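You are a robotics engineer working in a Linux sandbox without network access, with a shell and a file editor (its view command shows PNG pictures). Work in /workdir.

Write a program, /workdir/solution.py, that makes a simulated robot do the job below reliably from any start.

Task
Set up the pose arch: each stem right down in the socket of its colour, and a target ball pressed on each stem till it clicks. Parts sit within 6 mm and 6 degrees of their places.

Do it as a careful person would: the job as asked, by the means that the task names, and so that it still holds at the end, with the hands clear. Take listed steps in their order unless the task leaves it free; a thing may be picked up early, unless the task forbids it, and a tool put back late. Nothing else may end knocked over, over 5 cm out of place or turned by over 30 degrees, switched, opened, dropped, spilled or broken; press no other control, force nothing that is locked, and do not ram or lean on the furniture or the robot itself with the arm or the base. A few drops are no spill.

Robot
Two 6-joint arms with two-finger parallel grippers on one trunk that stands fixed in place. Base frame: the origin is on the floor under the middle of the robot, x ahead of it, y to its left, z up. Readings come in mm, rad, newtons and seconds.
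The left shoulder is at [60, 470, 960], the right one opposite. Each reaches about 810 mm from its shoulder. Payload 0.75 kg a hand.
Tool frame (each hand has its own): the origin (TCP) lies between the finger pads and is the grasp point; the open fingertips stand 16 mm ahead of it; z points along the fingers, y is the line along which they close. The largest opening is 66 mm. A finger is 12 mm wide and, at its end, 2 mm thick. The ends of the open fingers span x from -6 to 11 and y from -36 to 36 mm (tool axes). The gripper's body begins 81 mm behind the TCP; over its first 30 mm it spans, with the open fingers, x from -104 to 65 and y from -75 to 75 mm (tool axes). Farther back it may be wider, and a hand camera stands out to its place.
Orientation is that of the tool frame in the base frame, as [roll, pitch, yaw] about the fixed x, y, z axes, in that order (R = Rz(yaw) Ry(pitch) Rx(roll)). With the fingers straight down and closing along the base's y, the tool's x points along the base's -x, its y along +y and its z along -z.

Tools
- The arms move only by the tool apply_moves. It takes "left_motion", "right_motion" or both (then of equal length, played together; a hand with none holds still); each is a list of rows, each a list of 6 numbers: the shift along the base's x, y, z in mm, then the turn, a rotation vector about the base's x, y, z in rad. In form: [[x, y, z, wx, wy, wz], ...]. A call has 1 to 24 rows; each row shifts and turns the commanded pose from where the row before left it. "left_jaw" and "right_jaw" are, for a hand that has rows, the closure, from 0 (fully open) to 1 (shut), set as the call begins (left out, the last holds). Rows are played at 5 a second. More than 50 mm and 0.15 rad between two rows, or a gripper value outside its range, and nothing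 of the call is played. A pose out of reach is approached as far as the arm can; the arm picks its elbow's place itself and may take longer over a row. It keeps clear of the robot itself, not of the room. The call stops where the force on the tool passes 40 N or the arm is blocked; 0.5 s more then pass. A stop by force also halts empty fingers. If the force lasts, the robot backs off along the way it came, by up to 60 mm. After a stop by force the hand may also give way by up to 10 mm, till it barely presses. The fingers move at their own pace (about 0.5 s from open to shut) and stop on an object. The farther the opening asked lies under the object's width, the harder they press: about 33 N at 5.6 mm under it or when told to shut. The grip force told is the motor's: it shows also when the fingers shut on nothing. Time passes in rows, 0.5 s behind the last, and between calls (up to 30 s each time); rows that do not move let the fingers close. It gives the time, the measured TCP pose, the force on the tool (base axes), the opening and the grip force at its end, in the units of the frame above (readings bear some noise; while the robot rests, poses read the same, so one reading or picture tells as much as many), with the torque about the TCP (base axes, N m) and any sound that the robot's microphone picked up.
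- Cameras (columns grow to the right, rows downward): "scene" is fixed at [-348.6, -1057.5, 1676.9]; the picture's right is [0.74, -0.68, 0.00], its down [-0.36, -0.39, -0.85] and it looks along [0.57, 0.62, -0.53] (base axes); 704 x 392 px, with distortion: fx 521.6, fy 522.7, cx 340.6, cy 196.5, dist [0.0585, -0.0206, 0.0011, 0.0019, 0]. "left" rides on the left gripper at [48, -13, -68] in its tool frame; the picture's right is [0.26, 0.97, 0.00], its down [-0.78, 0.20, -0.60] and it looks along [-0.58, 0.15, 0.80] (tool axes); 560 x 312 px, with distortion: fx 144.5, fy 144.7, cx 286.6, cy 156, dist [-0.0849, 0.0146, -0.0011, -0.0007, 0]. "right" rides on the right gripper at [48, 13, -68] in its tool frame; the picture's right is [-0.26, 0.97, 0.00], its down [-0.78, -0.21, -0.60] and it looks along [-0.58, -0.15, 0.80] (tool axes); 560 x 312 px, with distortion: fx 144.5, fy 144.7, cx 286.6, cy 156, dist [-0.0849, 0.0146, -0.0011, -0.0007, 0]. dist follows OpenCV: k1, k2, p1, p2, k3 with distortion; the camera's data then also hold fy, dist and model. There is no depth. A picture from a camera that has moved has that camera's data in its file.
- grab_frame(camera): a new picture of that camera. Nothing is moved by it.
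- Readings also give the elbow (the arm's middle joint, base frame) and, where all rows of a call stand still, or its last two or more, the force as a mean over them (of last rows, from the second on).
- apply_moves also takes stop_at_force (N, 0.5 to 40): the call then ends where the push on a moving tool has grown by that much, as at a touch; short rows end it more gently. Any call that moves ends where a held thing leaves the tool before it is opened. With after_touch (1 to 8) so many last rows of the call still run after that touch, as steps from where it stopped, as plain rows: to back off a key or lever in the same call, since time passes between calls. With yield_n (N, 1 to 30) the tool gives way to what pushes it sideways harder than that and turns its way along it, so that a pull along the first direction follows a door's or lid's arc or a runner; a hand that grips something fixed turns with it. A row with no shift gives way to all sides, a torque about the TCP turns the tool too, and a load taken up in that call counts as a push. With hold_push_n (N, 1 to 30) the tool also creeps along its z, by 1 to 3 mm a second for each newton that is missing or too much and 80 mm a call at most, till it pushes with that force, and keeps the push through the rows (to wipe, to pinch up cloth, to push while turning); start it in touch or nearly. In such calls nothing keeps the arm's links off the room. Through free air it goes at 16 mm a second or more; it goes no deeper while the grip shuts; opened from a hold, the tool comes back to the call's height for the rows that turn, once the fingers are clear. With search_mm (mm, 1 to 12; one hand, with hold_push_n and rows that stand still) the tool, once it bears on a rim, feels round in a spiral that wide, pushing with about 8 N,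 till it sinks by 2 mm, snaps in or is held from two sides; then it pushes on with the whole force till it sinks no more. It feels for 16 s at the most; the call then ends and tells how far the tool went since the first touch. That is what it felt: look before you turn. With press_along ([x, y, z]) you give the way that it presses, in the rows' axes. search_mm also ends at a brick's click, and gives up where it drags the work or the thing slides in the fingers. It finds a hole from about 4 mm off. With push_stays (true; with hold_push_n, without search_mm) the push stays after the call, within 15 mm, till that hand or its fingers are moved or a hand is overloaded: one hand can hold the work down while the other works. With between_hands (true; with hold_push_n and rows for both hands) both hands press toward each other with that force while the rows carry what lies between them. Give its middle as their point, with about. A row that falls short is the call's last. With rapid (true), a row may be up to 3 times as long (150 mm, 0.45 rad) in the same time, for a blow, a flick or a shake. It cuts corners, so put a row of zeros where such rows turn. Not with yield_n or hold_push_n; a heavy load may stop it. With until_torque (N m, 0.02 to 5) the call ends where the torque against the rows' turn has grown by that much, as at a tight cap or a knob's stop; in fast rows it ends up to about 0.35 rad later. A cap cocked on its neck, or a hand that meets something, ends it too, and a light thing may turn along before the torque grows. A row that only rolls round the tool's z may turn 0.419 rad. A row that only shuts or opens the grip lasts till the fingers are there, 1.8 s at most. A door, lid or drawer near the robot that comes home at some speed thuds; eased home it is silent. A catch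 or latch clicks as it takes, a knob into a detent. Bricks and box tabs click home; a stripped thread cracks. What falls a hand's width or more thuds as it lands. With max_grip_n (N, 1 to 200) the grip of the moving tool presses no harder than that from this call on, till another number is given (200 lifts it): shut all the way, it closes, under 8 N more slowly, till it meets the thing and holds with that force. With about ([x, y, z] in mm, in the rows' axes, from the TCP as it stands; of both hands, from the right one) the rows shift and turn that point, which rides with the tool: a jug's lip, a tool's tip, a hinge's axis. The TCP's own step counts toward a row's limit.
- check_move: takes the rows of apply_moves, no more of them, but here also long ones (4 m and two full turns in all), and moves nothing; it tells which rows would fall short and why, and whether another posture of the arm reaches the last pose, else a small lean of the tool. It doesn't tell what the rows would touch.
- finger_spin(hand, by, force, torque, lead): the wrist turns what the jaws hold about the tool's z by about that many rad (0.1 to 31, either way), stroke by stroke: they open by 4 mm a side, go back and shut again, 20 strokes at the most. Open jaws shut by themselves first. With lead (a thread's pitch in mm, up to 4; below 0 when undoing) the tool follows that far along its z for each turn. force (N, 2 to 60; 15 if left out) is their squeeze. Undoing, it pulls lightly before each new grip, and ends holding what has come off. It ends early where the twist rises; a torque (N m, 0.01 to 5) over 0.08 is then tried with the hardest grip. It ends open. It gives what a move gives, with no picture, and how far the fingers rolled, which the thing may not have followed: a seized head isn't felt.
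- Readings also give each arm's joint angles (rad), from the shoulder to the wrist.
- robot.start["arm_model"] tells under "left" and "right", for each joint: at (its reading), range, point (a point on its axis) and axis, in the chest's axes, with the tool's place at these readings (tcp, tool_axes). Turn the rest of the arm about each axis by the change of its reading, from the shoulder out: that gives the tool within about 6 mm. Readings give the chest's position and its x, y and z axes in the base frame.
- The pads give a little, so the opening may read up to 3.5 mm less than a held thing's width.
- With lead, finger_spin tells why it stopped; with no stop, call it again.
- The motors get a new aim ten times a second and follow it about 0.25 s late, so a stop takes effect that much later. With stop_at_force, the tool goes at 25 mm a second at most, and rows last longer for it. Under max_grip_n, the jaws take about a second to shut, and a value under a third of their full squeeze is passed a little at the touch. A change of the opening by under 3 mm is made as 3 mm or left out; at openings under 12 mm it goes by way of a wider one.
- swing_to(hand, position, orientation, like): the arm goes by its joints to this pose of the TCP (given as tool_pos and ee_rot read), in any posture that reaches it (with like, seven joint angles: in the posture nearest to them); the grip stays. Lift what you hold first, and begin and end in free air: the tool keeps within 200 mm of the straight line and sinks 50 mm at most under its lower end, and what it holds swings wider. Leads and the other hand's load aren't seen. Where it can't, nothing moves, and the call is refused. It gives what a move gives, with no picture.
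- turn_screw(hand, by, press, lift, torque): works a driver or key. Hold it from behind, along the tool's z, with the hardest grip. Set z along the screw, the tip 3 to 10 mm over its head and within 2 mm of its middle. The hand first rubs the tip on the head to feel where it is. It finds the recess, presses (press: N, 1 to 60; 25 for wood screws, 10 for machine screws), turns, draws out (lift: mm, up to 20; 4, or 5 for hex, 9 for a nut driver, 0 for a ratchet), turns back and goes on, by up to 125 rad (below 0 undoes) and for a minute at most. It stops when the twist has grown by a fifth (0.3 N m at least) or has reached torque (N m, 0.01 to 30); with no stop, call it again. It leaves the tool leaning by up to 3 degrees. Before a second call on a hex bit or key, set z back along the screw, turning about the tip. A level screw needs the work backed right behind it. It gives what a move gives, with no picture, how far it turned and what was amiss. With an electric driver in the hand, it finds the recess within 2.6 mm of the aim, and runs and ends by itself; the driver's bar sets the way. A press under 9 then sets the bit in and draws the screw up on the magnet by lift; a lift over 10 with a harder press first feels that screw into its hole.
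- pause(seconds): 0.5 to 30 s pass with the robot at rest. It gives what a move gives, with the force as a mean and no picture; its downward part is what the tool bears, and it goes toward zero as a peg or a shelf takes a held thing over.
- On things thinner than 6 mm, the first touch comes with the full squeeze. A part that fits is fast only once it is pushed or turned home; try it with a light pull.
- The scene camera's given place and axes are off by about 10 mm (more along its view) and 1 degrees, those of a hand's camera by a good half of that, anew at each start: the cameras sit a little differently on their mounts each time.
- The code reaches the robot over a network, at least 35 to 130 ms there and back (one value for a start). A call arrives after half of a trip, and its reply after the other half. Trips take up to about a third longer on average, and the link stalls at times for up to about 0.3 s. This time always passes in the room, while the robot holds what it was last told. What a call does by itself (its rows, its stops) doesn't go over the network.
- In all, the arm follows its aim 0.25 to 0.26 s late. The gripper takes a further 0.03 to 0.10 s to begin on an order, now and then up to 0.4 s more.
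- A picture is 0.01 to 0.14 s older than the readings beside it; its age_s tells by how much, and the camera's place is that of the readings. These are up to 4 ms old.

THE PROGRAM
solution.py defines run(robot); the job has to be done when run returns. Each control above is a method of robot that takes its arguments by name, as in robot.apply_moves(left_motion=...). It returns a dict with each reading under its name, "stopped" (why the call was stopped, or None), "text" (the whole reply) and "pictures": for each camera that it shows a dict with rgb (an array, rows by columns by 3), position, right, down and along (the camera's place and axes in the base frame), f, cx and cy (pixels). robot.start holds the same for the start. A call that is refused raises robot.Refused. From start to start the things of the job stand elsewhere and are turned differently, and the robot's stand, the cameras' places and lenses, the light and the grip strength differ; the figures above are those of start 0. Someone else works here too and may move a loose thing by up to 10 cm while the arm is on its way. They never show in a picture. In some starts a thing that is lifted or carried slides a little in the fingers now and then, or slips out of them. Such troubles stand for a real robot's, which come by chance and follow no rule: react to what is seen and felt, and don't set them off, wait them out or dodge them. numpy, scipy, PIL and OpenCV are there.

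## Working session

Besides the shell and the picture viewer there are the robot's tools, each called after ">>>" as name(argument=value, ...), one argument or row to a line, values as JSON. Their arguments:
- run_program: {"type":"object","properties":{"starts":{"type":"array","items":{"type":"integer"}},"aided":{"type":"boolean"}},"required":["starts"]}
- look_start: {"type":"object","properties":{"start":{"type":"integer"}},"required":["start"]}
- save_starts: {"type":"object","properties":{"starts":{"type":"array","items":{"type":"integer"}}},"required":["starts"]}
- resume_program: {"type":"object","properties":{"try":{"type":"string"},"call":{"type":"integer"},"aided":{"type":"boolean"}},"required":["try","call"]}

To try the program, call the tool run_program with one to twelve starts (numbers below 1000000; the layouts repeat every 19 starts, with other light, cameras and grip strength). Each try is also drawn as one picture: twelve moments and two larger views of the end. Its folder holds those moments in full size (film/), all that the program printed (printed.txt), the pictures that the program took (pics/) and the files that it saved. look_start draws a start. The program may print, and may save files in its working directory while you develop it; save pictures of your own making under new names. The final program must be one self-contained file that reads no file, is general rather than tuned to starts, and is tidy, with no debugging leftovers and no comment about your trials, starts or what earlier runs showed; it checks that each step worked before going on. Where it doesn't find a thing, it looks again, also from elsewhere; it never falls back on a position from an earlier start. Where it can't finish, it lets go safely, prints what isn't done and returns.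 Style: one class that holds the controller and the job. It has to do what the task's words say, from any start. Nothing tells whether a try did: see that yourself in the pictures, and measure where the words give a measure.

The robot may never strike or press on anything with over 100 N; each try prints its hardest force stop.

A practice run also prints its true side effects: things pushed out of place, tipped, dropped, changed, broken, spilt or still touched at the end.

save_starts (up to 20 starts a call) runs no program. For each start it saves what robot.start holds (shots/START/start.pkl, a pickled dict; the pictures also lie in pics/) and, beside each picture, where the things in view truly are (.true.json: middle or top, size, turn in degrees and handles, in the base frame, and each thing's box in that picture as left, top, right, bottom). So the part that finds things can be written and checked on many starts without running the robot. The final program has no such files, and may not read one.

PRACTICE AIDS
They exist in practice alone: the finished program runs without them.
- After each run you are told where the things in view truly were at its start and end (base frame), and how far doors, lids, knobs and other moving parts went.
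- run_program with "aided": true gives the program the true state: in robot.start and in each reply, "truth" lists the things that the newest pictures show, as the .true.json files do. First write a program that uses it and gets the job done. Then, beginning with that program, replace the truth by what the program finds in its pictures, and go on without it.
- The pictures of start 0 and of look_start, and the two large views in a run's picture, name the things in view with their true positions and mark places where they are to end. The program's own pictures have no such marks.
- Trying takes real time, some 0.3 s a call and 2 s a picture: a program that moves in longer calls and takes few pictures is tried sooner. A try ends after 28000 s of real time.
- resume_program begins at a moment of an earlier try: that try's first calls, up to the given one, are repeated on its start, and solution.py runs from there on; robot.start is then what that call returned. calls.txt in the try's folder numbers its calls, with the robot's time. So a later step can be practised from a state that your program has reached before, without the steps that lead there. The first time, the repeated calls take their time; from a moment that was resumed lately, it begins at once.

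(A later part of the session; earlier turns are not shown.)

```bash
cd /workdir; cat src/e_work.py
```

```text
    # --- handling parts

    def check_grip(self, views):
        """Sees how the load lies between the pads, in pictures that its hand has taken."""
        hand = views[0].hand
        arm = self.arms[hand]
        if abs(self.width(hand) - arm.load.thickness) > 3:
            raise Setback("the %s is no longer between the pads" % arm.load.name)
        fingers = [Record(solids=finger_solids(self.width(hand))[::2], pose=np.eye(4))]
        sights = [(Record(**{**vars(view), "pose": self.mount(hand)}), fingers) for view in views]
        found = (held_stem(sights, arm.load, arm.grip) if arm.load.colour else
                 held_ball(sights, arm.load, arm.grip, -self.tool(hand)[2, :3]))
        print("  grip %.2f" % found.share, to_step(shift(-PAD_X, 0, -8) @ found.pose @ inv(arm.grip) @ shift(PAD_X, 0, 8)) * S6, "SLID" * int(norm(to_step(inv(arm.grip) @ found.pose) * (1, 1, 1, 30, 30, 0)) > 3))  # DBG
        if found.share > 0.35:
            arm.grip = found.pose

    def take(self, part, hand, grip, stops):
        """Picks a part up, after a last look at it."""
        print("take", part.name, hand, to_step(grip) * S6, stops[0], self.calls)  # DBG
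        self.jaws(hand, part.opening)
        self.travel(hand, stops[1])
        view, planned = self.look(hand), self.links(hand, stops[0]).tool
        pose = self.locate(view, part)
        if pose is None:
            self.lose(part)
        else:
            part.pose = pose
        if self.notice_balls(view) or pose is None:
            raise Setback("things near the %s aren't where they were" % part.name)
        tool = nearest_spin(part, pose, planned @ grip) @ inv(grip)
        change = to_step(inv(planned) @ tool)
        print("  change", change * S6)  # DBG
        if norm(change[:3]) > 7 or norm(change[3:]) > 0.15:
            raise Setback("the %s lies otherwise than planned for" % part.name)
        self.move(hand, tool @ shift(z=-14))
        self.move(hand, tool, within=1.2)
        grip = inv(self.tool(hand)) @ tool @ grip
        self.jaws(hand, 0)
        print("  width", self.width(hand), self.reading[hand + "_grip_force"])  # DBG
        if abs(self.width(hand) - part.thickness) > 2:
            self.jaws(hand, part.opening)
            self.move(hand, tool @ shift(z=-self.BACK))
            self.lose(part)
            raise Setback("the grip on the %s failed" % part.name)
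        up, arm = way_out(part), self.arms[hand]
        arm.load, arm.grip, part.state = part, centred(part, grip), "held"
        self.move(hand, shift(*up * self.RAISE) @ tool)
        self.check_grip([self.look(hand)])

    def release(self, hand, state):
        """Lets the load go and draws the hand back."""
        arm, tool = self.arms[hand], self.tool(hand)
        part, arm.load = arm.load, None
        part.pose, part.state = tool @ arm.grip, state
        self.jaws(hand, part.opening)
        self.move(hand, tool @ shift(z=-self.BACK))

    def lay_down(self, hand, goal):
        """Lays the load on the table, where a hand can best take it again to fit it."""
        arm = self.arms[hand]
        part, stops = arm.load, self.plan_laying(hand, goal)
        pose = self.links(hand, stops[0]).tool @ arm.grip
        print("lay", part.name, hand, to_step(inv(self.arch.pose) @ pose @ inv(part.lying)) * S6, self.calls)  # DBG
        self.travel(hand, stops[3])
        view = self.look(hand)
        self.check_grip([view])
        if self.notice_balls(view) or angle(self.carried(hand)[:3, 2], pose[:3, 2]) > 8:
            raise Setback("the %s can't be laid down as planned" % part.name)
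        self.bring(hand, shift(z=12) @ pose)
        self.bring(hand, pose, within=1.2, mm=3)
        self.release(hand, "loose" if part.colour else "glimpsed")

    def take_aim(self, hand, goal):
        """Measures the load and what it goes onto, from several sides. Gives the load's pose when it is home."""
        arm, views = self.arms[hand], [self.look(hand)]

        def seat():
            found = match(self.sights(views, goal.holder), goal.holder, goal.mouth, goal.doubt)
            print("  aim", found.met.sum(), found.seen.sum(), to_step(inv(goal.mouth) @ found.pose @ inv(goal.holder.pose) @ goal.mouth) * S6)  # DBG
            if found.share < 0.3 and len(views) > 1:
                raise Setback("the %s place isn't plain to see" % goal.colour)
            return nearest_spin(arm.load, found.pose @ inv(goal.holder.pose) @ goal.pose, self.carried(hand))

        above = seat() @ shift(z=goal.depth + 22) @ inv(arm.grip)
        for side in (1, -1):
            for sideways in (32, 18):
                with suppress(Setback):
                    path = self.line(hand, above @ shift(y=side * sideways))
                    if self.room(hand, np.array(path), self.width(hand), carry(arm.grip, arm.load.hull)).min() > 4:
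                        self.follow(hand, path)
                        views.append(self.look(hand))
                        break
        self.check_grip(views[1:] or views)
        above = seat() @ shift(z=goal.depth + 9)
        self.bring(hand, above @ shift(z=10))
        self.bring(hand, above)
        views.append(self.look(hand))
        return seat()

    def push(self, hand, seat, goal):
        """Feeds the load along the seat's axis till it is stuck: gently at first, with force once it has entered.

        Gives its place in the seat's frame after each step.
        """
        places, snaps = [(inv(seat) @ self.carried(hand))[:3, 3]], self.snaps
        step, force = 2.5, 0
        for _ in range(24):
            path = self.line(hand, seat @ shift(z=places[-1][2] - step) @ inv(self.arms[hand].grip), 2)
            self.follow(hand, path, -force * seat[:3, 2])
            places.append((inv(seat) @ self.carried(hand))[:3, 3])
            print("   push", step, force, places[-1], (seat[:3, 2] @ self.reading[hand + "_contact_force"]).round(1))  # DBG
            entered, stuck = places[-1][2] < goal.entered, places[-2][2] - places[-1][2] < 0.9
            if self.snaps > snaps or stuck and (force >= goal.force if entered else step > 4):
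                break
            step, force = (np.clip(places[-1][2], 3, 10), force + 4 * stuck) if entered else (2.5 + 2 * stuck, 0)
        return places

    def feel_in(self, hand, seat, goal, doubt, home):
        """Touches down wherever the hole is likeliest till the load slips in, and tells if it then went home."""
        spots = lattice(np.arange(-9, 9.1, 0.25), np.arange(-9, 9.1, 0.25), 0)[:, :, 0]
        # A camera tells least along its line of sight.
        eye = carry(inv(seat) @ self.tool(hand), self.mount(hand)[:3, 3]) - (0, 0, (inv(seat) @ goal.mouth)[2, 3])
        sight = unit(eye * (1, 1, 0))
        along, across = spots @ sight, spots @ np.cross(sight, UP)
        chance = sum(share / (long * wide) * np.exp(-0.5 * ((along / long) ** 2 + (across / wide) ** 2) / doubt ** 2)
                     for share, long, wide in ((0.8, 1.2, 0.5), (0.2, 2.5, 1.0)))
        hover = goal.depth + 5
        for touch in range(8):
            aim = seat @ shift(*spots.reshape(-1, 3)[np.argmax(gaussian_filter(chance, 3))])
            self.bring(hand, aim @ shift(z=hover), within=1.0)
            places = self.push(hand, aim, goal)
            if goal.entered > places[-1][2] and not home(places[-1][2]):
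                self.jaws(hand, 0)
            rim = min(places, key=lambda place: abs(place[2] - goal.depth + 1.5) if places[-1][2] < goal.entered else place is not places[-2])  # DBG
            print("  PECK", goal.colour, hand, "ball" if goal.force > 20 else "stem", touch, "in" if places[-1][2] < goal.entered else "miss", "aim %.2f %.2f at %.2f %.2f z %.2f" % (*[carry(inv(seat) @ aim, p) @ w for p in (np.zeros(3), rim) for w in (sight, np.cross(sight, UP))], places[-1][2]), "slope %.2f" % (eye[2] / (eye @ sight)), self.calls)  # DBG
            if home(places[-1][2]):
                return True
            height, hover = places[-1][2], max(places[-1][2], goal.depth - 1) + 3.5
            self.bring(hand, aim @ shift(*places[-1][:2], hover), mm=5)
            if height < goal.entered:
                break
            missed = norm(spots - carry(inv(seat) @ aim, places[-2] * (1, 1, 0)), axis=2)
            chance *= 1 - 0.9 / (1 + np.exp((missed - goal.play) / 0.2))
            if touch == 0:  # An error along the line of sight shows in the height of the rim, too.
                chance *= 0.1 + np.exp(-0.5 * (height - goal.depth - along * eye[2] / (eye @ sight)) ** 2)
        self.bring(hand, seat @ shift(z=goal.depth + 20))
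        return False

    def insert(self, hand, goal, doubt):
        """Puts the held stem right down into its socket, and sees that it is there."""
        stem, seat = self.arms[hand].load, self.take_aim(hand, goal)
        if not self.feel_in(hand, seat, goal, doubt, lambda height: height < goal.depth / 2):
            return False
        self.release(hand, "loose")
        found = match(self.sights([self.look(hand)], stem), placed(stem, seat), seat, spread((0.5, 0.5, 6), 1))
        print("  seated", found.met, found.seen, to_step(inv(seat) @ found.pose) * S6)  # DBG
        self.settle(stem, nearest_spin(stem, goal.pose, seat) @ inv(seat) @ found.pose)
        if found.share < 0.4:
            self.lose(stem)
        return True

    def press(self, hand, goal, doubt):
        """Presses the held ball onto its stem till it clicks, and sees that it stays there."""
        ball, seat, snaps = self.arms[hand].load, self.take_aim(hand, goal), self.snaps
        if not self.feel_in(hand, seat, goal, doubt, lambda height: self.snaps > snaps):
            return False
        self.crowned.add(goal.colour)
        self.release(hand, "fitted")
        found = match(self.sights([self.look(hand)], ball, goal.holder), self.crown(goal.colour), goal.mouth, goal.doubt)
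        print("  crowned", found.met, found.seen, to_step(inv(goal.mouth) @ found.pose @ inv(goal.holder.pose) @ goal.mouth) * S6)  # DBG
        return True

    # --- the order of work

    def fetch(self, goal, parts):
        """Takes one of these parts: one that can be fitted at once if there is any."""
        parts = sorted(parts, key=lambda part: norm(part.pose[:3, 3] - goal.pose[:3, 3]))
        for planner, part in product((self.plan_fitting, self.plan_relay), parts):
            plan = planner(part, goal)
            if plan is not None:
                return self.take(part, *plan)
        raise Setback("no hand can take a part for the %s place" % goal.colour)

    def loaded_hand(self):
        """The hand that holds a part, if any; a part that has slipped out is noted as lost."""
        for hand, arm in self.arms.items():
            if arm.load is not None:
                if abs(self.width(hand) - arm.load.thickness) < 3:
                    return hand
                part, arm.load = arm.load, None
                part.pose = self.carried(hand)
                self.lose(part)
        return None

    def install(self, goal, find_parts, fit_load, done):
        """Fetches and fits one part, trying again after a setback. A part that won't go in is taken anew."""
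        tries = 2
        for turns_left in range(22, 0, -1):
            try:
                hand = self.loaded_hand()
                if hand is None:
                    parts = [] if done() or turns_left < 5 else find_parts()
                    if done() or not parts:
                        return
                    tries = 0
                    self.fetch(goal, parts)
                    continue
                arm = self.arms[hand]
                stops = self.first_clear(self.fitting(hand, arm.load, arm.grip[None], goal), 0, 0)
                if stops is None or tries >= 2 or turns_left < 4 or not in_view(arm.load, arm.grip):
                    self.lay_down(hand, goal)
                else:
                    tries += 1
                    self.travel(hand, stops[3])
                    fit_load(hand, goal, 1.6 ** (tries - 1))
            except Setback as setback:
                print(setback)

    def seat_stem(self, colour):
        stem = self.stems[colour]

        def parts():
            if stem.state == "lost":
                self.find_stem(stem)
            return [stem] * (stem.state != "lost")

        self.install(self.socket(colour), parts, self.insert, lambda: stem.state == "seated")

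    def crown_stem(self, colour):
        def parts():
            self.find_balls()
            return [ball for ball in self.balls if ball.state == "loose"]

        if self.stems[colour].state == "seated":
            self.install(self.pin(colour), parts, self.press, lambda: colour in self.crowned)

    def run(self):
        try:
            self.survey()
            self.report()  # DBG
            for colour in ("green", "yellow", "red", "purple", "blue") * 2:
                self.seat_stem(colour)
            for colour in ("green", "blue", "yellow", "purple", "red") * 2:
                self.crown_stem(colour)
        except Setback as setback:
            print(setback)
        for hand in SIDES:
            with suppress(Setback):
                self.go(hand, self.home(hand))
        undone = ["the %s isn't in its socket" % stem.name for stem in self.stems.values() if stem.state != "seated"]
        undone += ["the %s stem has no ball" % colour for colour in HUES if colour not in self.crowned]
        print("Not done: " + "; ".join(undone) if undone else "The pose arch is set up.")
```

```bash
cd /workdir; cat src/e_plan.py
```

```text
    # --- planning

    def options(self, hand, part, poses, grips, up, width):
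        """The ways to hold a part at these poses, indexed by pose, grip, and spin and wrist.

        Each has four postures (at the part, drawn back, raised, raised and drawn back) and a merit.
        """
        tools = poses[:, None, None] @ part.spins @ inv(grips)[:, None]
        raised, back = shift(*up * self.RAISE) @ tools, shift(z=-self.BACK)
        q = self.postures(hand, np.stack([tools, tools @ back, raised, raised @ back], -3)).swapaxes(-2, -3)
        merit = np.minimum(ease(q).min(-1), 0.3) - 0.05 * (q[..., 0, 4] < 0)
        points, needs = hand_points(width)
        outer = ConvexHull(points).vertices
        low = (tools[..., 2, :3] @ points[outer].T - needs[outer]).min(-1) + tools[..., 2, 3] - self.table
        merit[~(np.ptp(q, axis=-2).max(-1) < 0.9) | (low < 0.5)[..., None]] = -1
        shape = (len(poses), len(grips), -1)
        return Record(hand=hand, part=part, width=width, q=q.reshape(shape + (4, 6)), merit=merit.reshape(shape))

    def first_clear(self, options, pose, grip):
        """The postures of the best of the options for one pose and grip that touch nothing."""
        q, merit = options.q[pose, grip], options.merit[pose, grip]
        rank = merit - 0.01 * np.nan_to_num(np.abs(q[:, 0] - self.joints(options.hand)).sum(1))
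        best = (-np.inf, None)
        for k in [k for k in np.argsort(-rank) if merit[k] > 0][:10]:
            if rank[k] < best[0]:
                break
            room = self.room(options.hand, q[k], options.width, skip=[options.part], table=False).min()
            if room > 0 and rank[k] - 0.015 * max(14 - room, 0) > best[0]:
                best = rank[k] - 0.015 * max(14 - room, 0), q[k]
        return best[1]

    def fitting(self, hand, part, grips, goal):
        return self.options(hand, part, goal.pose[None], grips, goal.pose[:3, 2], part.opening)

    def spots(self, part, goal):
        """Poses for laying a part on the free table, and how well it could be fitted from each."""
        poses = np.array([self.arch.pose @ shift(x, y) @ turn("z", yaw) @ part.lying
                          for x in (-215, -175, -135) for y in range(-105, 141, 35) for yaw in range(0, 360, 30)])
        points = carry(poses, part.hull).reshape(-1, 3)
        free = np.min([distances(carry(inv(thing.pose), points), body, 80)
                       for thing in self.obstacles([part]) for body in thing.solids], 0).reshape(len(poses), -1).min(1)
        poses, free = poses[free > 18], free[free > 18]
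        onward = np.full(len(poses), -1.0)
        for hand in SIDES:
            good = part.grips[part.quality > 0]
            fitting = self.fitting(hand, part, good, goal)
            works = [k for k in range(len(good)) if self.first_clear(fitting, 0, k) is not None]
            if works:
                taking = self.options(hand, part, poses, good[works], UP, part.opening)
                onward = np.maximum(onward, np.minimum(taking.merit.max(2), fitting.merit.max(2)[:, works]).max(1))
        return poses, np.minimum(onward, 0.005 * free)

    def plan_fitting(self, part, goal, pose=None):
        """A hand, a grip and the postures to take a part (were it at this pose) and fit it at once; or None."""
        grips, choices = part.grips[part.quality > 0], []
        for hand in SIDES:
            taking = (self.options(hand, part, part.pose[None], grips, way_out(part), part.opening) if pose is None else
                      self.options(hand, part, pose[None], grips, UP, part.opening))
            fitting = self.fitting(hand, part, grips, goal)
            merit = np.minimum(taking.merit[0].max(1), fitting.merit[0].max(1))
            choices += [(merit[k] + part.quality[k], k, taking, fitting) for k in np.flatnonzero(merit > 0.04)]
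        for _, k, taking, fitting in sorted(choices, key=lambda choice: -choice[0]):
            stops = self.first_clear(taking, 0, k)
            if stops is not None and self.first_clear(fitting, 0, k) is not None:
                return taking.hand, grips[k], stops
        return None

    def plan_laying(self, hand, goal):
        """The postures to lay the load on the table: if possible flat, and so that it can be fitted from there."""
        part, grip = self.arms[hand].load, self.arms[hand].grip
        poses, onward = self.spots(part, goal)
        hanging = shift(z=self.table + 2 + max(FINGERTIP, carry(grip, part.hull)[:, 2].max())) @ DOWN @ grip
        hanging = np.array([shift(*pose[:2, 3]) @ turn("z", 30 * k) @ hanging for k, pose in enumerate(poses)])
        makeshift = None
        for resting in [shift(z=drop) @ poses for drop in (0.5, 2, 4, 8)] + [hanging]:
            laying = self.options(hand, part, resting, grip[None], UP, part.opening)
            merit = np.minimum(laying.merit.max((1, 2)), np.maximum(onward, 0.001))
            for k in np.argsort(-merit - 0.1 * onward)[:40]:
                stops = self.first_clear(laying, k, 0) if merit[k] > 0 else None
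                if stops is not None and onward[k] > 0 and self.plan_fitting(part, goal, poses[k]):
                    return stops
                makeshift = stops if makeshift is None else makeshift
            if makeshift is not None:
                return makeshift
        raise Setback("there is no place to lay the %s down" % part.name)

    def plan_relay(self, part, goal):
        """A hand, a grip and the postures to take a part and lay it where it can be taken better; or None."""
        poses, onward = self.spots(part, goal)
        best, choices = np.argsort(-onward)[:90], []
        for hand in SIDES:
            taking = self.options(hand, part, part.pose[None], part.grips, way_out(part), part.opening)
            for k in np.flatnonzero(taking.merit[0].max(1) > 0):
                laying = self.options(hand, part, poses[best], part.grips[k:k + 1], UP, part.opening)
                merit = min(taking.merit[0, k].max(), np.minimum(laying.merit.max((1, 2)), onward[best]).max())
                choices.append((max(merit, 0) + 0.5 * part.quality[k] - (merit <= 0), k, taking))
        for _, k, taking in sorted(choices, key=lambda choice: -choice[0]):
            stops = self.first_clear(taking, 0, k)
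            if stops is not None:
                return taking.hand, part.grips[k], stops
        return None

    def socket(self, colour):
        """The goal for a stem: its pose at home, what holds it there, and how it goes in (in mm and N)."""
        mouth = self.arch.pose @ socket_mouth(colour)
        return Record(colour=colour, pose=mouth @ shift(z=-SOCKET_DEPTH), holder=self.arch, mouth=mouth,
                      doubt=spread(2.5, 0.8), depth=SOCKET_DEPTH, entered=SOCKET_DEPTH - 6, play=1.3, force=8)

    def pin(self, colour):
        """The same for the ball on this stem."""
        top = self.stems[colour].pose @ shift(z=STEM_LENGTH[colour])
        return Record(colour=colour, pose=top @ shift(z=COLLAR_END - PIN_LENGTH), holder=self.stems[colour], mouth=top,
                      doubt=spread((2.5, 2.5, 2), (1, 1, 2)), depth=PIN_LENGTH, entered=5.5, play=1.0, force=28)

    def crown(self, colour):
        stem = self.stems[colour]
        ball = shift(z=STEM_LENGTH[colour] + COLLAR_END - PIN_LENGTH)
        return Record(solids=stem.solids[:1] + [solid(carry(ball, body.corners), body.look) for body in ball_solids()], pose=stem.pose)
```

```bash
cd /workdir; cat src/c_arm.py
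```

```text
# -------------------------------------------------------------------------------- the job

class PoseArchJob:
    """Drives both arms and sets up the arch."""

    BACK, RAISE = 45.0, 46.0  # how far a hand stands back from a part, and how far it lifts it

    def __init__(self, robot):
        self.robot, self.reading = robot, robot.start
        self.arms = {}
        for hand in SIDES:
            picture, camera = robot.start["pictures"][hand], np.eye(4)
            camera[:3, :3] = Rotation.from_matrix(np.c_[picture["right"], picture["down"], picture["along"]]).as_matrix()
            camera[:3, 3] = picture["position"]
            self.arms[hand] = Record(aim=self.read_pose(hand), offsets=np.zeros(6), bias=np.zeros((2, 6)),
                                     mount=inv(self.read_pose(hand)) @ camera, mount_step=np.zeros(6),
                                     cast=colour_cast([picture]), synced=False, load=None, grip=None)
        self.table = TABLE
        self.arch = Record(solids=arch_solids(), pose=None)
        self.rack = Record(solids=rack_solids(), pose=None)
        self.platform = Record(solids=[solid(box((-400, 190), 1600, (0, 835)))], pose=np.eye(4))
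        self.plate = Record(solids=[solid(np.vstack([PLATE_TOP, PLATE_TOP * (1, 1, 0)]), "plain")], pose=None)
        self.leaflet = Record(solids=[solid(np.vstack([box((-10, 210), 440, (0,)), box((130, 210), 440, (275,))]))], pose=None)
        self.stems = {colour: new_stem(colour) for colour in STEM_LENGTH}
        self.balls = []
        self.sightings = []
        self.crowned = set()  # the colours of the stems that have their ball
        self.snaps = self.balls_gone = 0
        self.last_seen = None

    # --- the state of the arms

    def read_pose(self, hand):
        pose = shift(*self.reading[hand + "_tool_pos"])
        pose[:3, :3] = Rotation.from_euler("xyz", self.reading[hand + "_ee_rot"]).as_matrix()
        return pose

    def joints(self, hand):
        signs = (-1, 1, 1, -1, 1, -1) if hand == "left" else 1
        return nearest_posture(hand, self.read_pose(hand), np.delete(self.reading[hand + "_joint angles"], 2) * signs)

    def links(self, hand, q):
        return links(hand, q + self.arms[hand].offsets)

    def postures(self, hand, poses):
        return postures(hand, poses) - self.arms[hand].offsets

    def tool(self, hand):
        """Where the tool truly is."""
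        return self.links(hand, self.joints(hand)).tool

    def width(self, hand):
        return self.reading[hand + "_width"]

    def carried(self, hand):
        """The pose of the hand's load."""
        return self.tool(hand) @ self.arms[hand].grip

    def obstacles(self, skip=()):
        things = [self.platform, self.arch, self.rack, self.plate, self.leaflet, *self.stems.values(), *self.balls]
        held = [arm.load for arm in self.arms.values()]
        return [t for t in things if t.pose is not None and not any(t is other for other in [*skip, *held])]

    def room(self, hand, q, width, load=None, skip=(), table=True):
        """The clearance of the arm, and of a load given as points in the tool's frame, in each posture."""
        arm = self.links(hand, q)
        points, needs = hand_points(width)
        if load is not None:
            points, needs = np.vstack([points, load]), np.r_[needs, np.zeros(len(load))]
        behind = carry(arm.tool, [0, 0, -130] * np.ones((1, 3)))[:, 0]
        limbs = np.r_[np.linspace(arm.points[:, 2], arm.points[:, 3], 8), np.linspace(arm.points[:, 3], behind, 3)]
        points = np.concatenate([carry(arm.tool, points), limbs.swapaxes(0, 1)], 1)
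        free = points[..., 2].ravel() - self.table + (0 if table else 10)
        for thing in self.obstacles(skip):
            local = carry(inv(thing.pose), points.reshape(-1, 3))
            for body in thing.solids:
                free = np.minimum(free, distances(local, body, 80))
        return (free.reshape(len(q), -1) - np.r_[needs, np.full(len(limbs), 50)]).min(1)

    # --- moving

    def order(self, side, aim, control, **arguments):
        """Calls a control that takes the commanded pose of this side's hand to the aim."""
        arm = self.arms[side]
        try:
            self.reading = control(**arguments)
        except self.robot.Refused as refusal:
            raise Setback("the %s arm refused: %s" % (side, refusal))
        self.snaps += any(line.startswith("heard") and ("snap" in line or "click" in line)
                          for line in self.reading["text"].splitlines())
        arm.aim = aim
        if self.reading["stopped"]:
            arm.aim, arm.synced = self.read_pose(side), False
            raise Setback("the %s arm %s" % (side, self.reading["stopped"]))

    def play(self, hand, aims, **options):
        """Sends commanded poses, one a row."""
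        arm = self.arms[hand]
        for first in range(0, len(aims), 24):
            poses = np.concatenate([[arm.aim], aims[first:first + 24]])
            rows = np.c_[np.diff(poses[:, :3, 3], axis=0), to_step(poses[1:] @ inv(poses[:-1]))[:, 3:]]
            self.order(hand, poses[-1], self.robot.apply_moves, **{hand + "_motion": rows.tolist()}, **options)

    def lead(self, hand, q, ways):
        """How far the command has to be ahead of joints that go these ways (1, -1, or 0 to stay)."""
        load, (back, forth) = weight(hand, q), self.arms[hand].bias
        return (ways * (JOINT_PLAY + JOINT_PLAY_LOADED * np.abs(load) + (forth - back) / 2)
                - JOINT_SAG * load + (forth + back) / 2)

    def follow(self, hand, path, force=None):
        """Takes the joints through these postures, one a row, making up for their sag and friction.

        With a force (a vector, N) the command also leads by what it takes to push so at the pads.
        """
        start, path = self.joints(hand), np.array([*path, path[-1]])
        ways, way, last = [], np.zeros(6), start
        for q in path:
            moves = np.abs(q - last) * JOINT_LEVER > 0.2
            way, last = np.where(moves, np.sign(q - last), way), np.where(moves, q, last)
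            ways.append(way)
        command = path + self.lead(hand, path, np.array(ways))
        if force is not None:
            arm = self.links(hand, path)
            levers = np.cross(arm.axes, carry(arm.tool, [[PAD_X, 0, 9]]) - arm.points) / 1000
            command += levers @ force / JOINT_STIFFNESS
        self.play(hand, self.in_rows(hand, links(hand, command).tool))
        q = self.joints(hand)
        if force is None and self.arms[hand].synced and np.abs(q - path[-1]).max() < 0.04:
            for row, direction in enumerate((-1, 1)):
                moved = (way == direction) & ((q - start) * direction > 0.002)
                self.arms[hand].bias[row] += moved * (path[-1] - q) * (0.5, 0.5, 0.3, 0.2, 0.2, 0.2)

    def in_rows(self, hand, aims):
        """The same aims, with more in between wherever one row would be too long."""
        rows = [self.arms[hand].aim]
        for aim in aims:
            last = rows[-1]
            step = to_step(inv(last) @ aim)
            count = int(max(norm(step[:3]) / 49, norm(step[3:]) / 0.148)) + 1
            rows += [last @ from_step(step * k / count) for k in range(1, count)] + [aim]
        return np.array(rows[1:])

    def between(self, hand, start, end, mm=35.0):
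        """Postures from start to end by the joints, slow at both ends."""
        tools = self.links(hand, np.linspace(start, end, 9)).tool
        steps = to_step(inv(tools[:-1]) @ tools[1:])
        count = 8 * max(norm(steps[:, :3], axis=1).max() / mm, norm(steps[:, 3:], axis=1).max() / 0.12)
        pace = np.ones(int(max(count, np.abs(end - start).max() / 0.16)) + 2)
        pace[[0, -1]] = 0.4
        return start + np.outer(np.cumsum(pace) / pace.sum(), end - start)

    def route(self, hand, goal):
        """The postures of a way to the goal that keeps clear of everything known."""
        arm, start = self.arms[hand], self.joints(hand)
        load = None if arm.load is None else carry(arm.grip, arm.load.hull)
        shoulder = np.array([0, 1, 0, 0, 0, 0])
        detours = [[start - up * shoulder] * (up > 0) + [goal - down * shoulder] * (down > 0)
                   for up, down in sorted(product((0, 0.15, 0.3, 0.55), repeat=2), key=sum)]
        detours += [[start - 0.3 * shoulder, self.home(hand), goal - 0.3 * shoulder]]
        best = (0, None)
        for detour in detours:
            stops = [start, *detour, goal]
            path = np.vstack([start] + [self.between(hand, a, b, 15) for a, b in zip(stops, stops[1:])])
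            room = self.room(hand, path, self.width(hand), load)
            gone = np.r_[0, np.cumsum(np.abs(np.diff(path, axis=0)) @ JOINT_LEVER)]
            wanted = np.minimum(22, np.minimum(room[0] + 0.1 * gone, room[-1] + 0.1 * (gone[-1] - gone)) - 2)
            margin = 12 + (room - wanted).min()
            if margin >= 12:
                return stops[1:]
            if margin > best[0] and room.min() >= min(room[0], room[-1], 6) - 1:
                best = margin, stops[1:]
        if best[1] is None:
            raise Setback("the %s arm has no clear way" % hand)
        return best[1]

    def swing(self, hand, q):
        """Goes by the joints, which alone can take the wrist through its straight position."""
        pose = links(hand, q + self.lead(hand, q[None], 0)[0]).tool
        signs = (-1, 1, 1, -1, 1, -1) if hand == "left" else 1
        self.order(hand, pose, self.robot.swing_to, hand=hand, position=pose[:3, 3].tolist(),
                   orientation=Rotation.from_matrix(pose[:3, :3]).as_euler("xyz").tolist(),
                   like=np.insert(q * signs, 2, 0).tolist())
        self.arms[hand].synced = True

    def travel(self, hand, goal):
        """Moves to a posture through free air, after getting the other arm out of the way."""
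        other = "left" if hand == "right" else "right"
        if np.abs(self.joints(other) - self.home(other)).max() > 0.15:
            self.go(other, self.home(other))
        self.go(hand, goal)

    def go(self, hand, goal):
        stops = [self.joints(hand), *self.route(hand, goal)]
        path = np.vstack([self.between(hand, a, b) for a, b in zip(stops, stops[1:])])
        straight = np.abs(path[:, 4]) < 0.18
        for stretch in np.split(np.arange(len(path)), np.flatnonzero(np.diff(straight)) + 1):
            if straight[stretch[0]]:
                for row in [*stretch[3::4], min(stretch[-1] + 1, len(path) - 1)]:
                    self.swing(hand, path[row])
            else:
                self.follow(hand, path[stretch])
        if not self.arms[hand].synced or np.abs(self.joints(hand) - goal).max() > 0.15:
            self.swing(hand, goal)

    def home(self, hand):
        return postures(hand, shift(340, 520 * SIDES[hand], 1040) @ DOWN)[0]

    def line(self, hand, pose, mm=12.0):
        """The postures on a straight line from here to a true pose of the tool."""
        here, q, path = self.tool(hand), self.joints(hand), []
        step = to_step(inv(here) @ pose)
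        count = int(max(norm(step[:3]) / mm, norm(step[3:]) / 0.08)) + 1
        for k in range(1, count + 1):
            both = self.postures(hand, here @ from_step(step * k / count))
            nearer = both[np.argmin(np.abs(both - q).sum(1))]
            if ease(nearer) < -0.12 or np.abs(nearer - q).max() > 0.6:
                raise Setback("the %s arm can't follow the line" % hand)
            q = nearer
            path.append(q)
        return path

    def move(self, hand, pose, within=None, mm=12.0):
        """Moves the tool in a straight line; with within (mm), corrects it till it is that close."""
        self.follow(hand, self.line(hand, pose, mm))
        for attempt in range(8 if within else 0):
            error = to_step(inv(self.tool(hand)) @ pose)
            if norm(error[:3]) + 30 * norm(error[3:]) < within * (1 + 0.15 * attempt):
                break
            self.follow(hand, self.line(hand, pose))

    def bring(self, hand, pose, **how):
        """Moves the load in a straight line to a pose."""
        self.move(hand, pose @ inv(self.arms[hand].grip), **how)

    def jaws(self, hand, width):
        """Opens or shuts the fingers with the arm at rest."""
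        q = self.joints(hand)[None]
        rest = links(hand, q + self.lead(hand, q, 0)).tool
        self.play(hand, self.in_rows(hand, np.repeat(rest, 4, 0)), **{hand + "_jaw": 1 - width / WIDEST})

    # --- looking

    def look(self, hand):
        picture = self.robot.grab_frame(camera=hand)["pictures"][hand]
        view = develop(picture, self.tool(hand) @ self.mount(hand), self.arms[hand].cast)
        view.hand, view.joints, view.width, view.picture = hand, self.joints(hand), self.width(hand), picture
        view.unmasked = mask_out(view, [Record(solids=finger_solids(view.width), pose=self.tool(hand))])
        return view

    def mount(self, hand):
        return from_step(self.arms[hand].mount_step) @ self.arms[hand].mount

    def blockers(self, view, skip=()):
        """All that may hide something from this camera."""
        arm, tool = self.arms[view.hand], view.pose @ inv(self.mount(view.hand))
        things = [Record(solids=finger_solids(view.width), pose=tool)]
        if arm.load is not None and not any(arm.load is thing for thing in skip):
            things.append(placed(arm.load, tool @ arm.grip))
        return things + self.obstacles(skip)

    def sights(self, views, *skip):
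        return [(view, self.blockers(view, skip)) for view in views]

    def viewpoint(self, hand, point, distance, toward=(0, 0, -1), spin=None):
        """A clear posture whose camera has the point above the fingertips, looking about this way."""
        arm = self.arms[hand]
        ahead = self.mount(hand)[:3, 3] + distance * unit(np.array([-0.12, 0, 1]))
        turns = np.array([turn("z", heading) @ turn("y", -tilt) @ turn("z", roll - heading) @ DOWN
                          for heading in range(0, 360, 20) for tilt in (0, 15, 30, 45, 60, 75) for roll in range(0, 360, 30)])
        tools = shift(*point) @ turns @ shift(*-ahead)
        q = self.postures(hand, tools)
        merit = (np.minimum(ease(q), 0.2) - np.radians(angle(tools[:, :3, 2], np.array(toward, float)))[:, None]
                 - 0.15 * np.abs(q - self.joints(hand)).sum(2))
        if spin is not None:
            merit -= np.radians(angle(tools[:, :3, 0], np.array(spin, float)))[:, None]
        q = q[ease(q) > 0][np.argsort(-merit[ease(q) > 0])]
        load = None if arm.load is None else carry(arm.grip, arm.load.hull)
        for first in range(0, min(len(q), 300), 20):
            clear = self.room(hand, q[first:first + 20], self.width(hand), load) > 22
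            if clear.any():
                return q[first + np.argmax(clear)]
        return None

    # --- calibration

    def calibrate_mount(self, hand, views):
        """Finds how the camera sits on the hand, from the outline of the open fingers."""
        arm = self.arms[hand]
        images = [view.picture["rgb"] / np.percentile(view.picture["rgb"], 80) for view in views]
        arm.cast = colour_cast([view.picture for view in views])
        view = develop({**views[0].picture, "rgb": 75 * (np.max(images, 0) + np.mean(images, 0))}, arm.mount, arm.cast)
        fingers, tips, fits = Record(solids=finger_solids(views[0].width), pose=np.eye(4)), shift(z=5), []
        for depth in (0, -12, 12):
            start = search([(view, [])], placed(fingers, shift(-0.5 * depth, 0, depth)), tips, spread(6, 0.3))
            fits.append(fit([(view, [])], placed(fingers, shift(*start[:3, 3])), tips, spread(5, 0.25)))
        best = max(fits, key=lambda found: found.share)
        if best.share < 0.7:
            raise Setback("the %s fingers aren't plain to see" % hand)
        arm.mount = inv(best.pose) @ arm.mount

    def dressed(self, fixture):
        """A fixture together with the stems that are taken to stand in it."""
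        if fixture is not self.rack:
            return fixture
        extra = [solid(carry(rack_cup(colour), body.corners), body.look)
                 for colour, stem in self.stems.items() if stem.state == "racked" for body in stem.solids]
        return Record(solids=fixture.solids + extra, pose=fixture.pose)

    def sight(self, view, fixture, doubt, starts=None):
        """Fits a fixture to a picture and keeps the result for the calibration."""
        model = self.dressed(fixture)
        racked = [stem for stem in self.stems.values() if stem.state == "racked"] * (fixture is self.rack)
        fits = [match(self.sights([view], fixture, *racked), placed(model, pose), view.pose, doubt)
                for pose in ([fixture.pose] if starts is None else starts)]
        best = max(fits, key=lambda found: found.share, default=None)
        if best is None or best.share < 0.5 or best.count < 50:
            return None
        covariance = inv(best.information + np.diag(spread(30, 10) ** -2.0)) + np.diag(spread(0.7, 0.2) ** 2)
        self.sightings.append(Record(hand=view.hand, joints=view.joints, fixture=fixture, seen=inv(view.pose) @ best.pose,
                                     weights=np.linalg.cholesky(inv(covariance)).T))
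        if fixture.pose is None:
            fixture.pose = best.pose
        return best

    def adjust(self):
        """Finds the joint offsets, camera mounts and fixture poses that explain all sightings best."""
        fixtures = [fixture for fixture in (self.arch, self.rack, self.plate) if fixture.pose is not None]
        doubt = np.r_[np.tile(np.r_[np.radians([1, 1, 1, 3, 3, 3]), spread(0.3, 0.4)], 2), 5]

        def unpack(x):
            for k, arm in enumerate(self.arms.values()):
                arm.offsets, arm.mount_step = x[12 * k:12 * k + 6], x[12 * k + 6:12 * k + 12]
            self.table = TABLE + x[24]
            for fixture, (px, py, yaw) in zip(fixtures, x[25:].reshape(-1, 3)):
                fixture.pose = shift(px, py, self.table) @ turn("z", yaw)

        def errors(x):
            unpack(x)
            parts = [x[:25] / doubt]
            for hand in SIDES:
                these = [s for s in self.sightings if s.hand == hand]
                if these:
                    cameras = self.links(hand, np.array([s.joints for s in these])).tool @ self.mount(hand)
                    steps = to_step(inv(cameras) @ [s.fixture.pose for s in these] @ inv([s.seen for s in these]))
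                    parts.append((np.array([s.weights for s in these]) @ steps[..., None]).ravel())
            return np.concatenate(parts)

        start = np.concatenate([*(np.r_[arm.offsets, arm.mount_step] for arm in self.arms.values()), [self.table - TABLE],
                                *([*f.pose[:2, 3], np.degrees(to_step(f.pose)[5])] for f in fixtures)])
        scale = np.r_[doubt, np.ones(3 * len(fixtures))]
        unpack(least_squares(errors, start, loss="soft_l1", f_scale=2, x_scale=scale, max_nfev=20).x)
        for colour, stem in self.stems.items():
            if stem.state == "racked" and self.rack.pose is not None:
                stem.pose = self.rack.pose @ rack_cup(colour)

    def refresh(self, view):
        """Develops an earlier picture again, with the calibration as it now is."""
        pose = self.links(view.hand, view.joints).tool @ self.mount(view.hand)
        vars(view).update(vars(develop(view.picture, pose, self.arms[view.hand].cast)))
        return view

    def find_leaflet(self, views):
        poses = np.array([self.arch.pose @ shift(x, y) @ turn("z", yaw) for x in range(70, 240, 10)
                          for y in range(-200, 201, 15) for yaw in range(-28, 29, 4)])
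        self.leaflet.pose, merit = best_placement(views, poses, LEAFLET_FACE, lambda view: view.colours["pale"])
        print("leaflet", to_step(inv(self.arch.pose) @ self.leaflet.pose) * S6, merit)  # DBG

    def find_plate(self, view):
        poses = np.array([self.arch.pose @ shift(x, y) @ turn("z", yaw) for x in range(-200, -79, 5)
                          for y in range(-360, -199, 5) for yaw in (-8, -4, 0, 4, 8)])
        pose, merit = best_placement([view], poses, PLATE_TOP, lambda view: -view.grey)
        found = self.sight(view, self.plate, spread(4, 1.5), [pose]) if merit > 0.22 else None
        print("plate", to_step(inv(self.arch.pose) @ pose) * S6, merit, found and (found.count, found.share, to_step(inv(self.arch.pose) @ found.pose) * S6))  # DBG

    def survey(self):
        """Finds what stands on the table, and calibrates both arms on the things that are screwed down."""
        for hand in SIDES:
            self.go(hand, self.home(hand))
        views = []
        for hand, side in SIDES.items():
            for x, y, z, tilt, yaw in ((330, 330, 1020, 15, 15), (360, 170, 1030, 25, -25), (360, 20, 1020, 15, -55)):
                self.travel(hand, postures(hand, shift(x, side * y, z) @ turn("z", side * yaw) @ turn("y", -tilt) @ DOWN)[0])
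                views.append(self.look(hand))
            self.calibrate_mount(hand, views[-3:])
            for view, fixture in product(views[-3:], (self.arch, self.rack)):
                self.sight(self.refresh(view), fixture, spread(8, 2.5), fixture_candidates(view, self.dressed(fixture)))
            if self.arch.pose is None or self.rack.pose is None:
                raise Setback("the arch or the rack is not to be seen")
            self.adjust()
            if self.leaflet.pose is None:
                self.find_leaflet([self.refresh(view) for view in views])
            for toward, spin in (((1, -side, -1.2), (0, 0, -1)), ((1, 0.3 * side, -1), (0, 0, -1)), ((0.3, -side, -1.5), (-1, 0, 0))):
                posture = self.viewpoint(hand, carry(self.arch.pose, [0, 50 * side, 60]), 230, toward, spin)
                if posture is not None:
                    self.travel(hand, posture)
                    views.append(self.look(hand))
                    for fixture in (self.arch, self.rack):
                        self.sight(views[-1], fixture, spread(4, 1.5))
                    self.adjust()
        self.find_leaflet([self.refresh(view) for view in views])
        self.last_seen = carry(self.arch.pose, [-100, -250, 0])
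        for view in self.sweep(self.last_seen, 6):
            self.find_plate(view)
            self.adjust()
            self.notice_balls(self.refresh(view))
```

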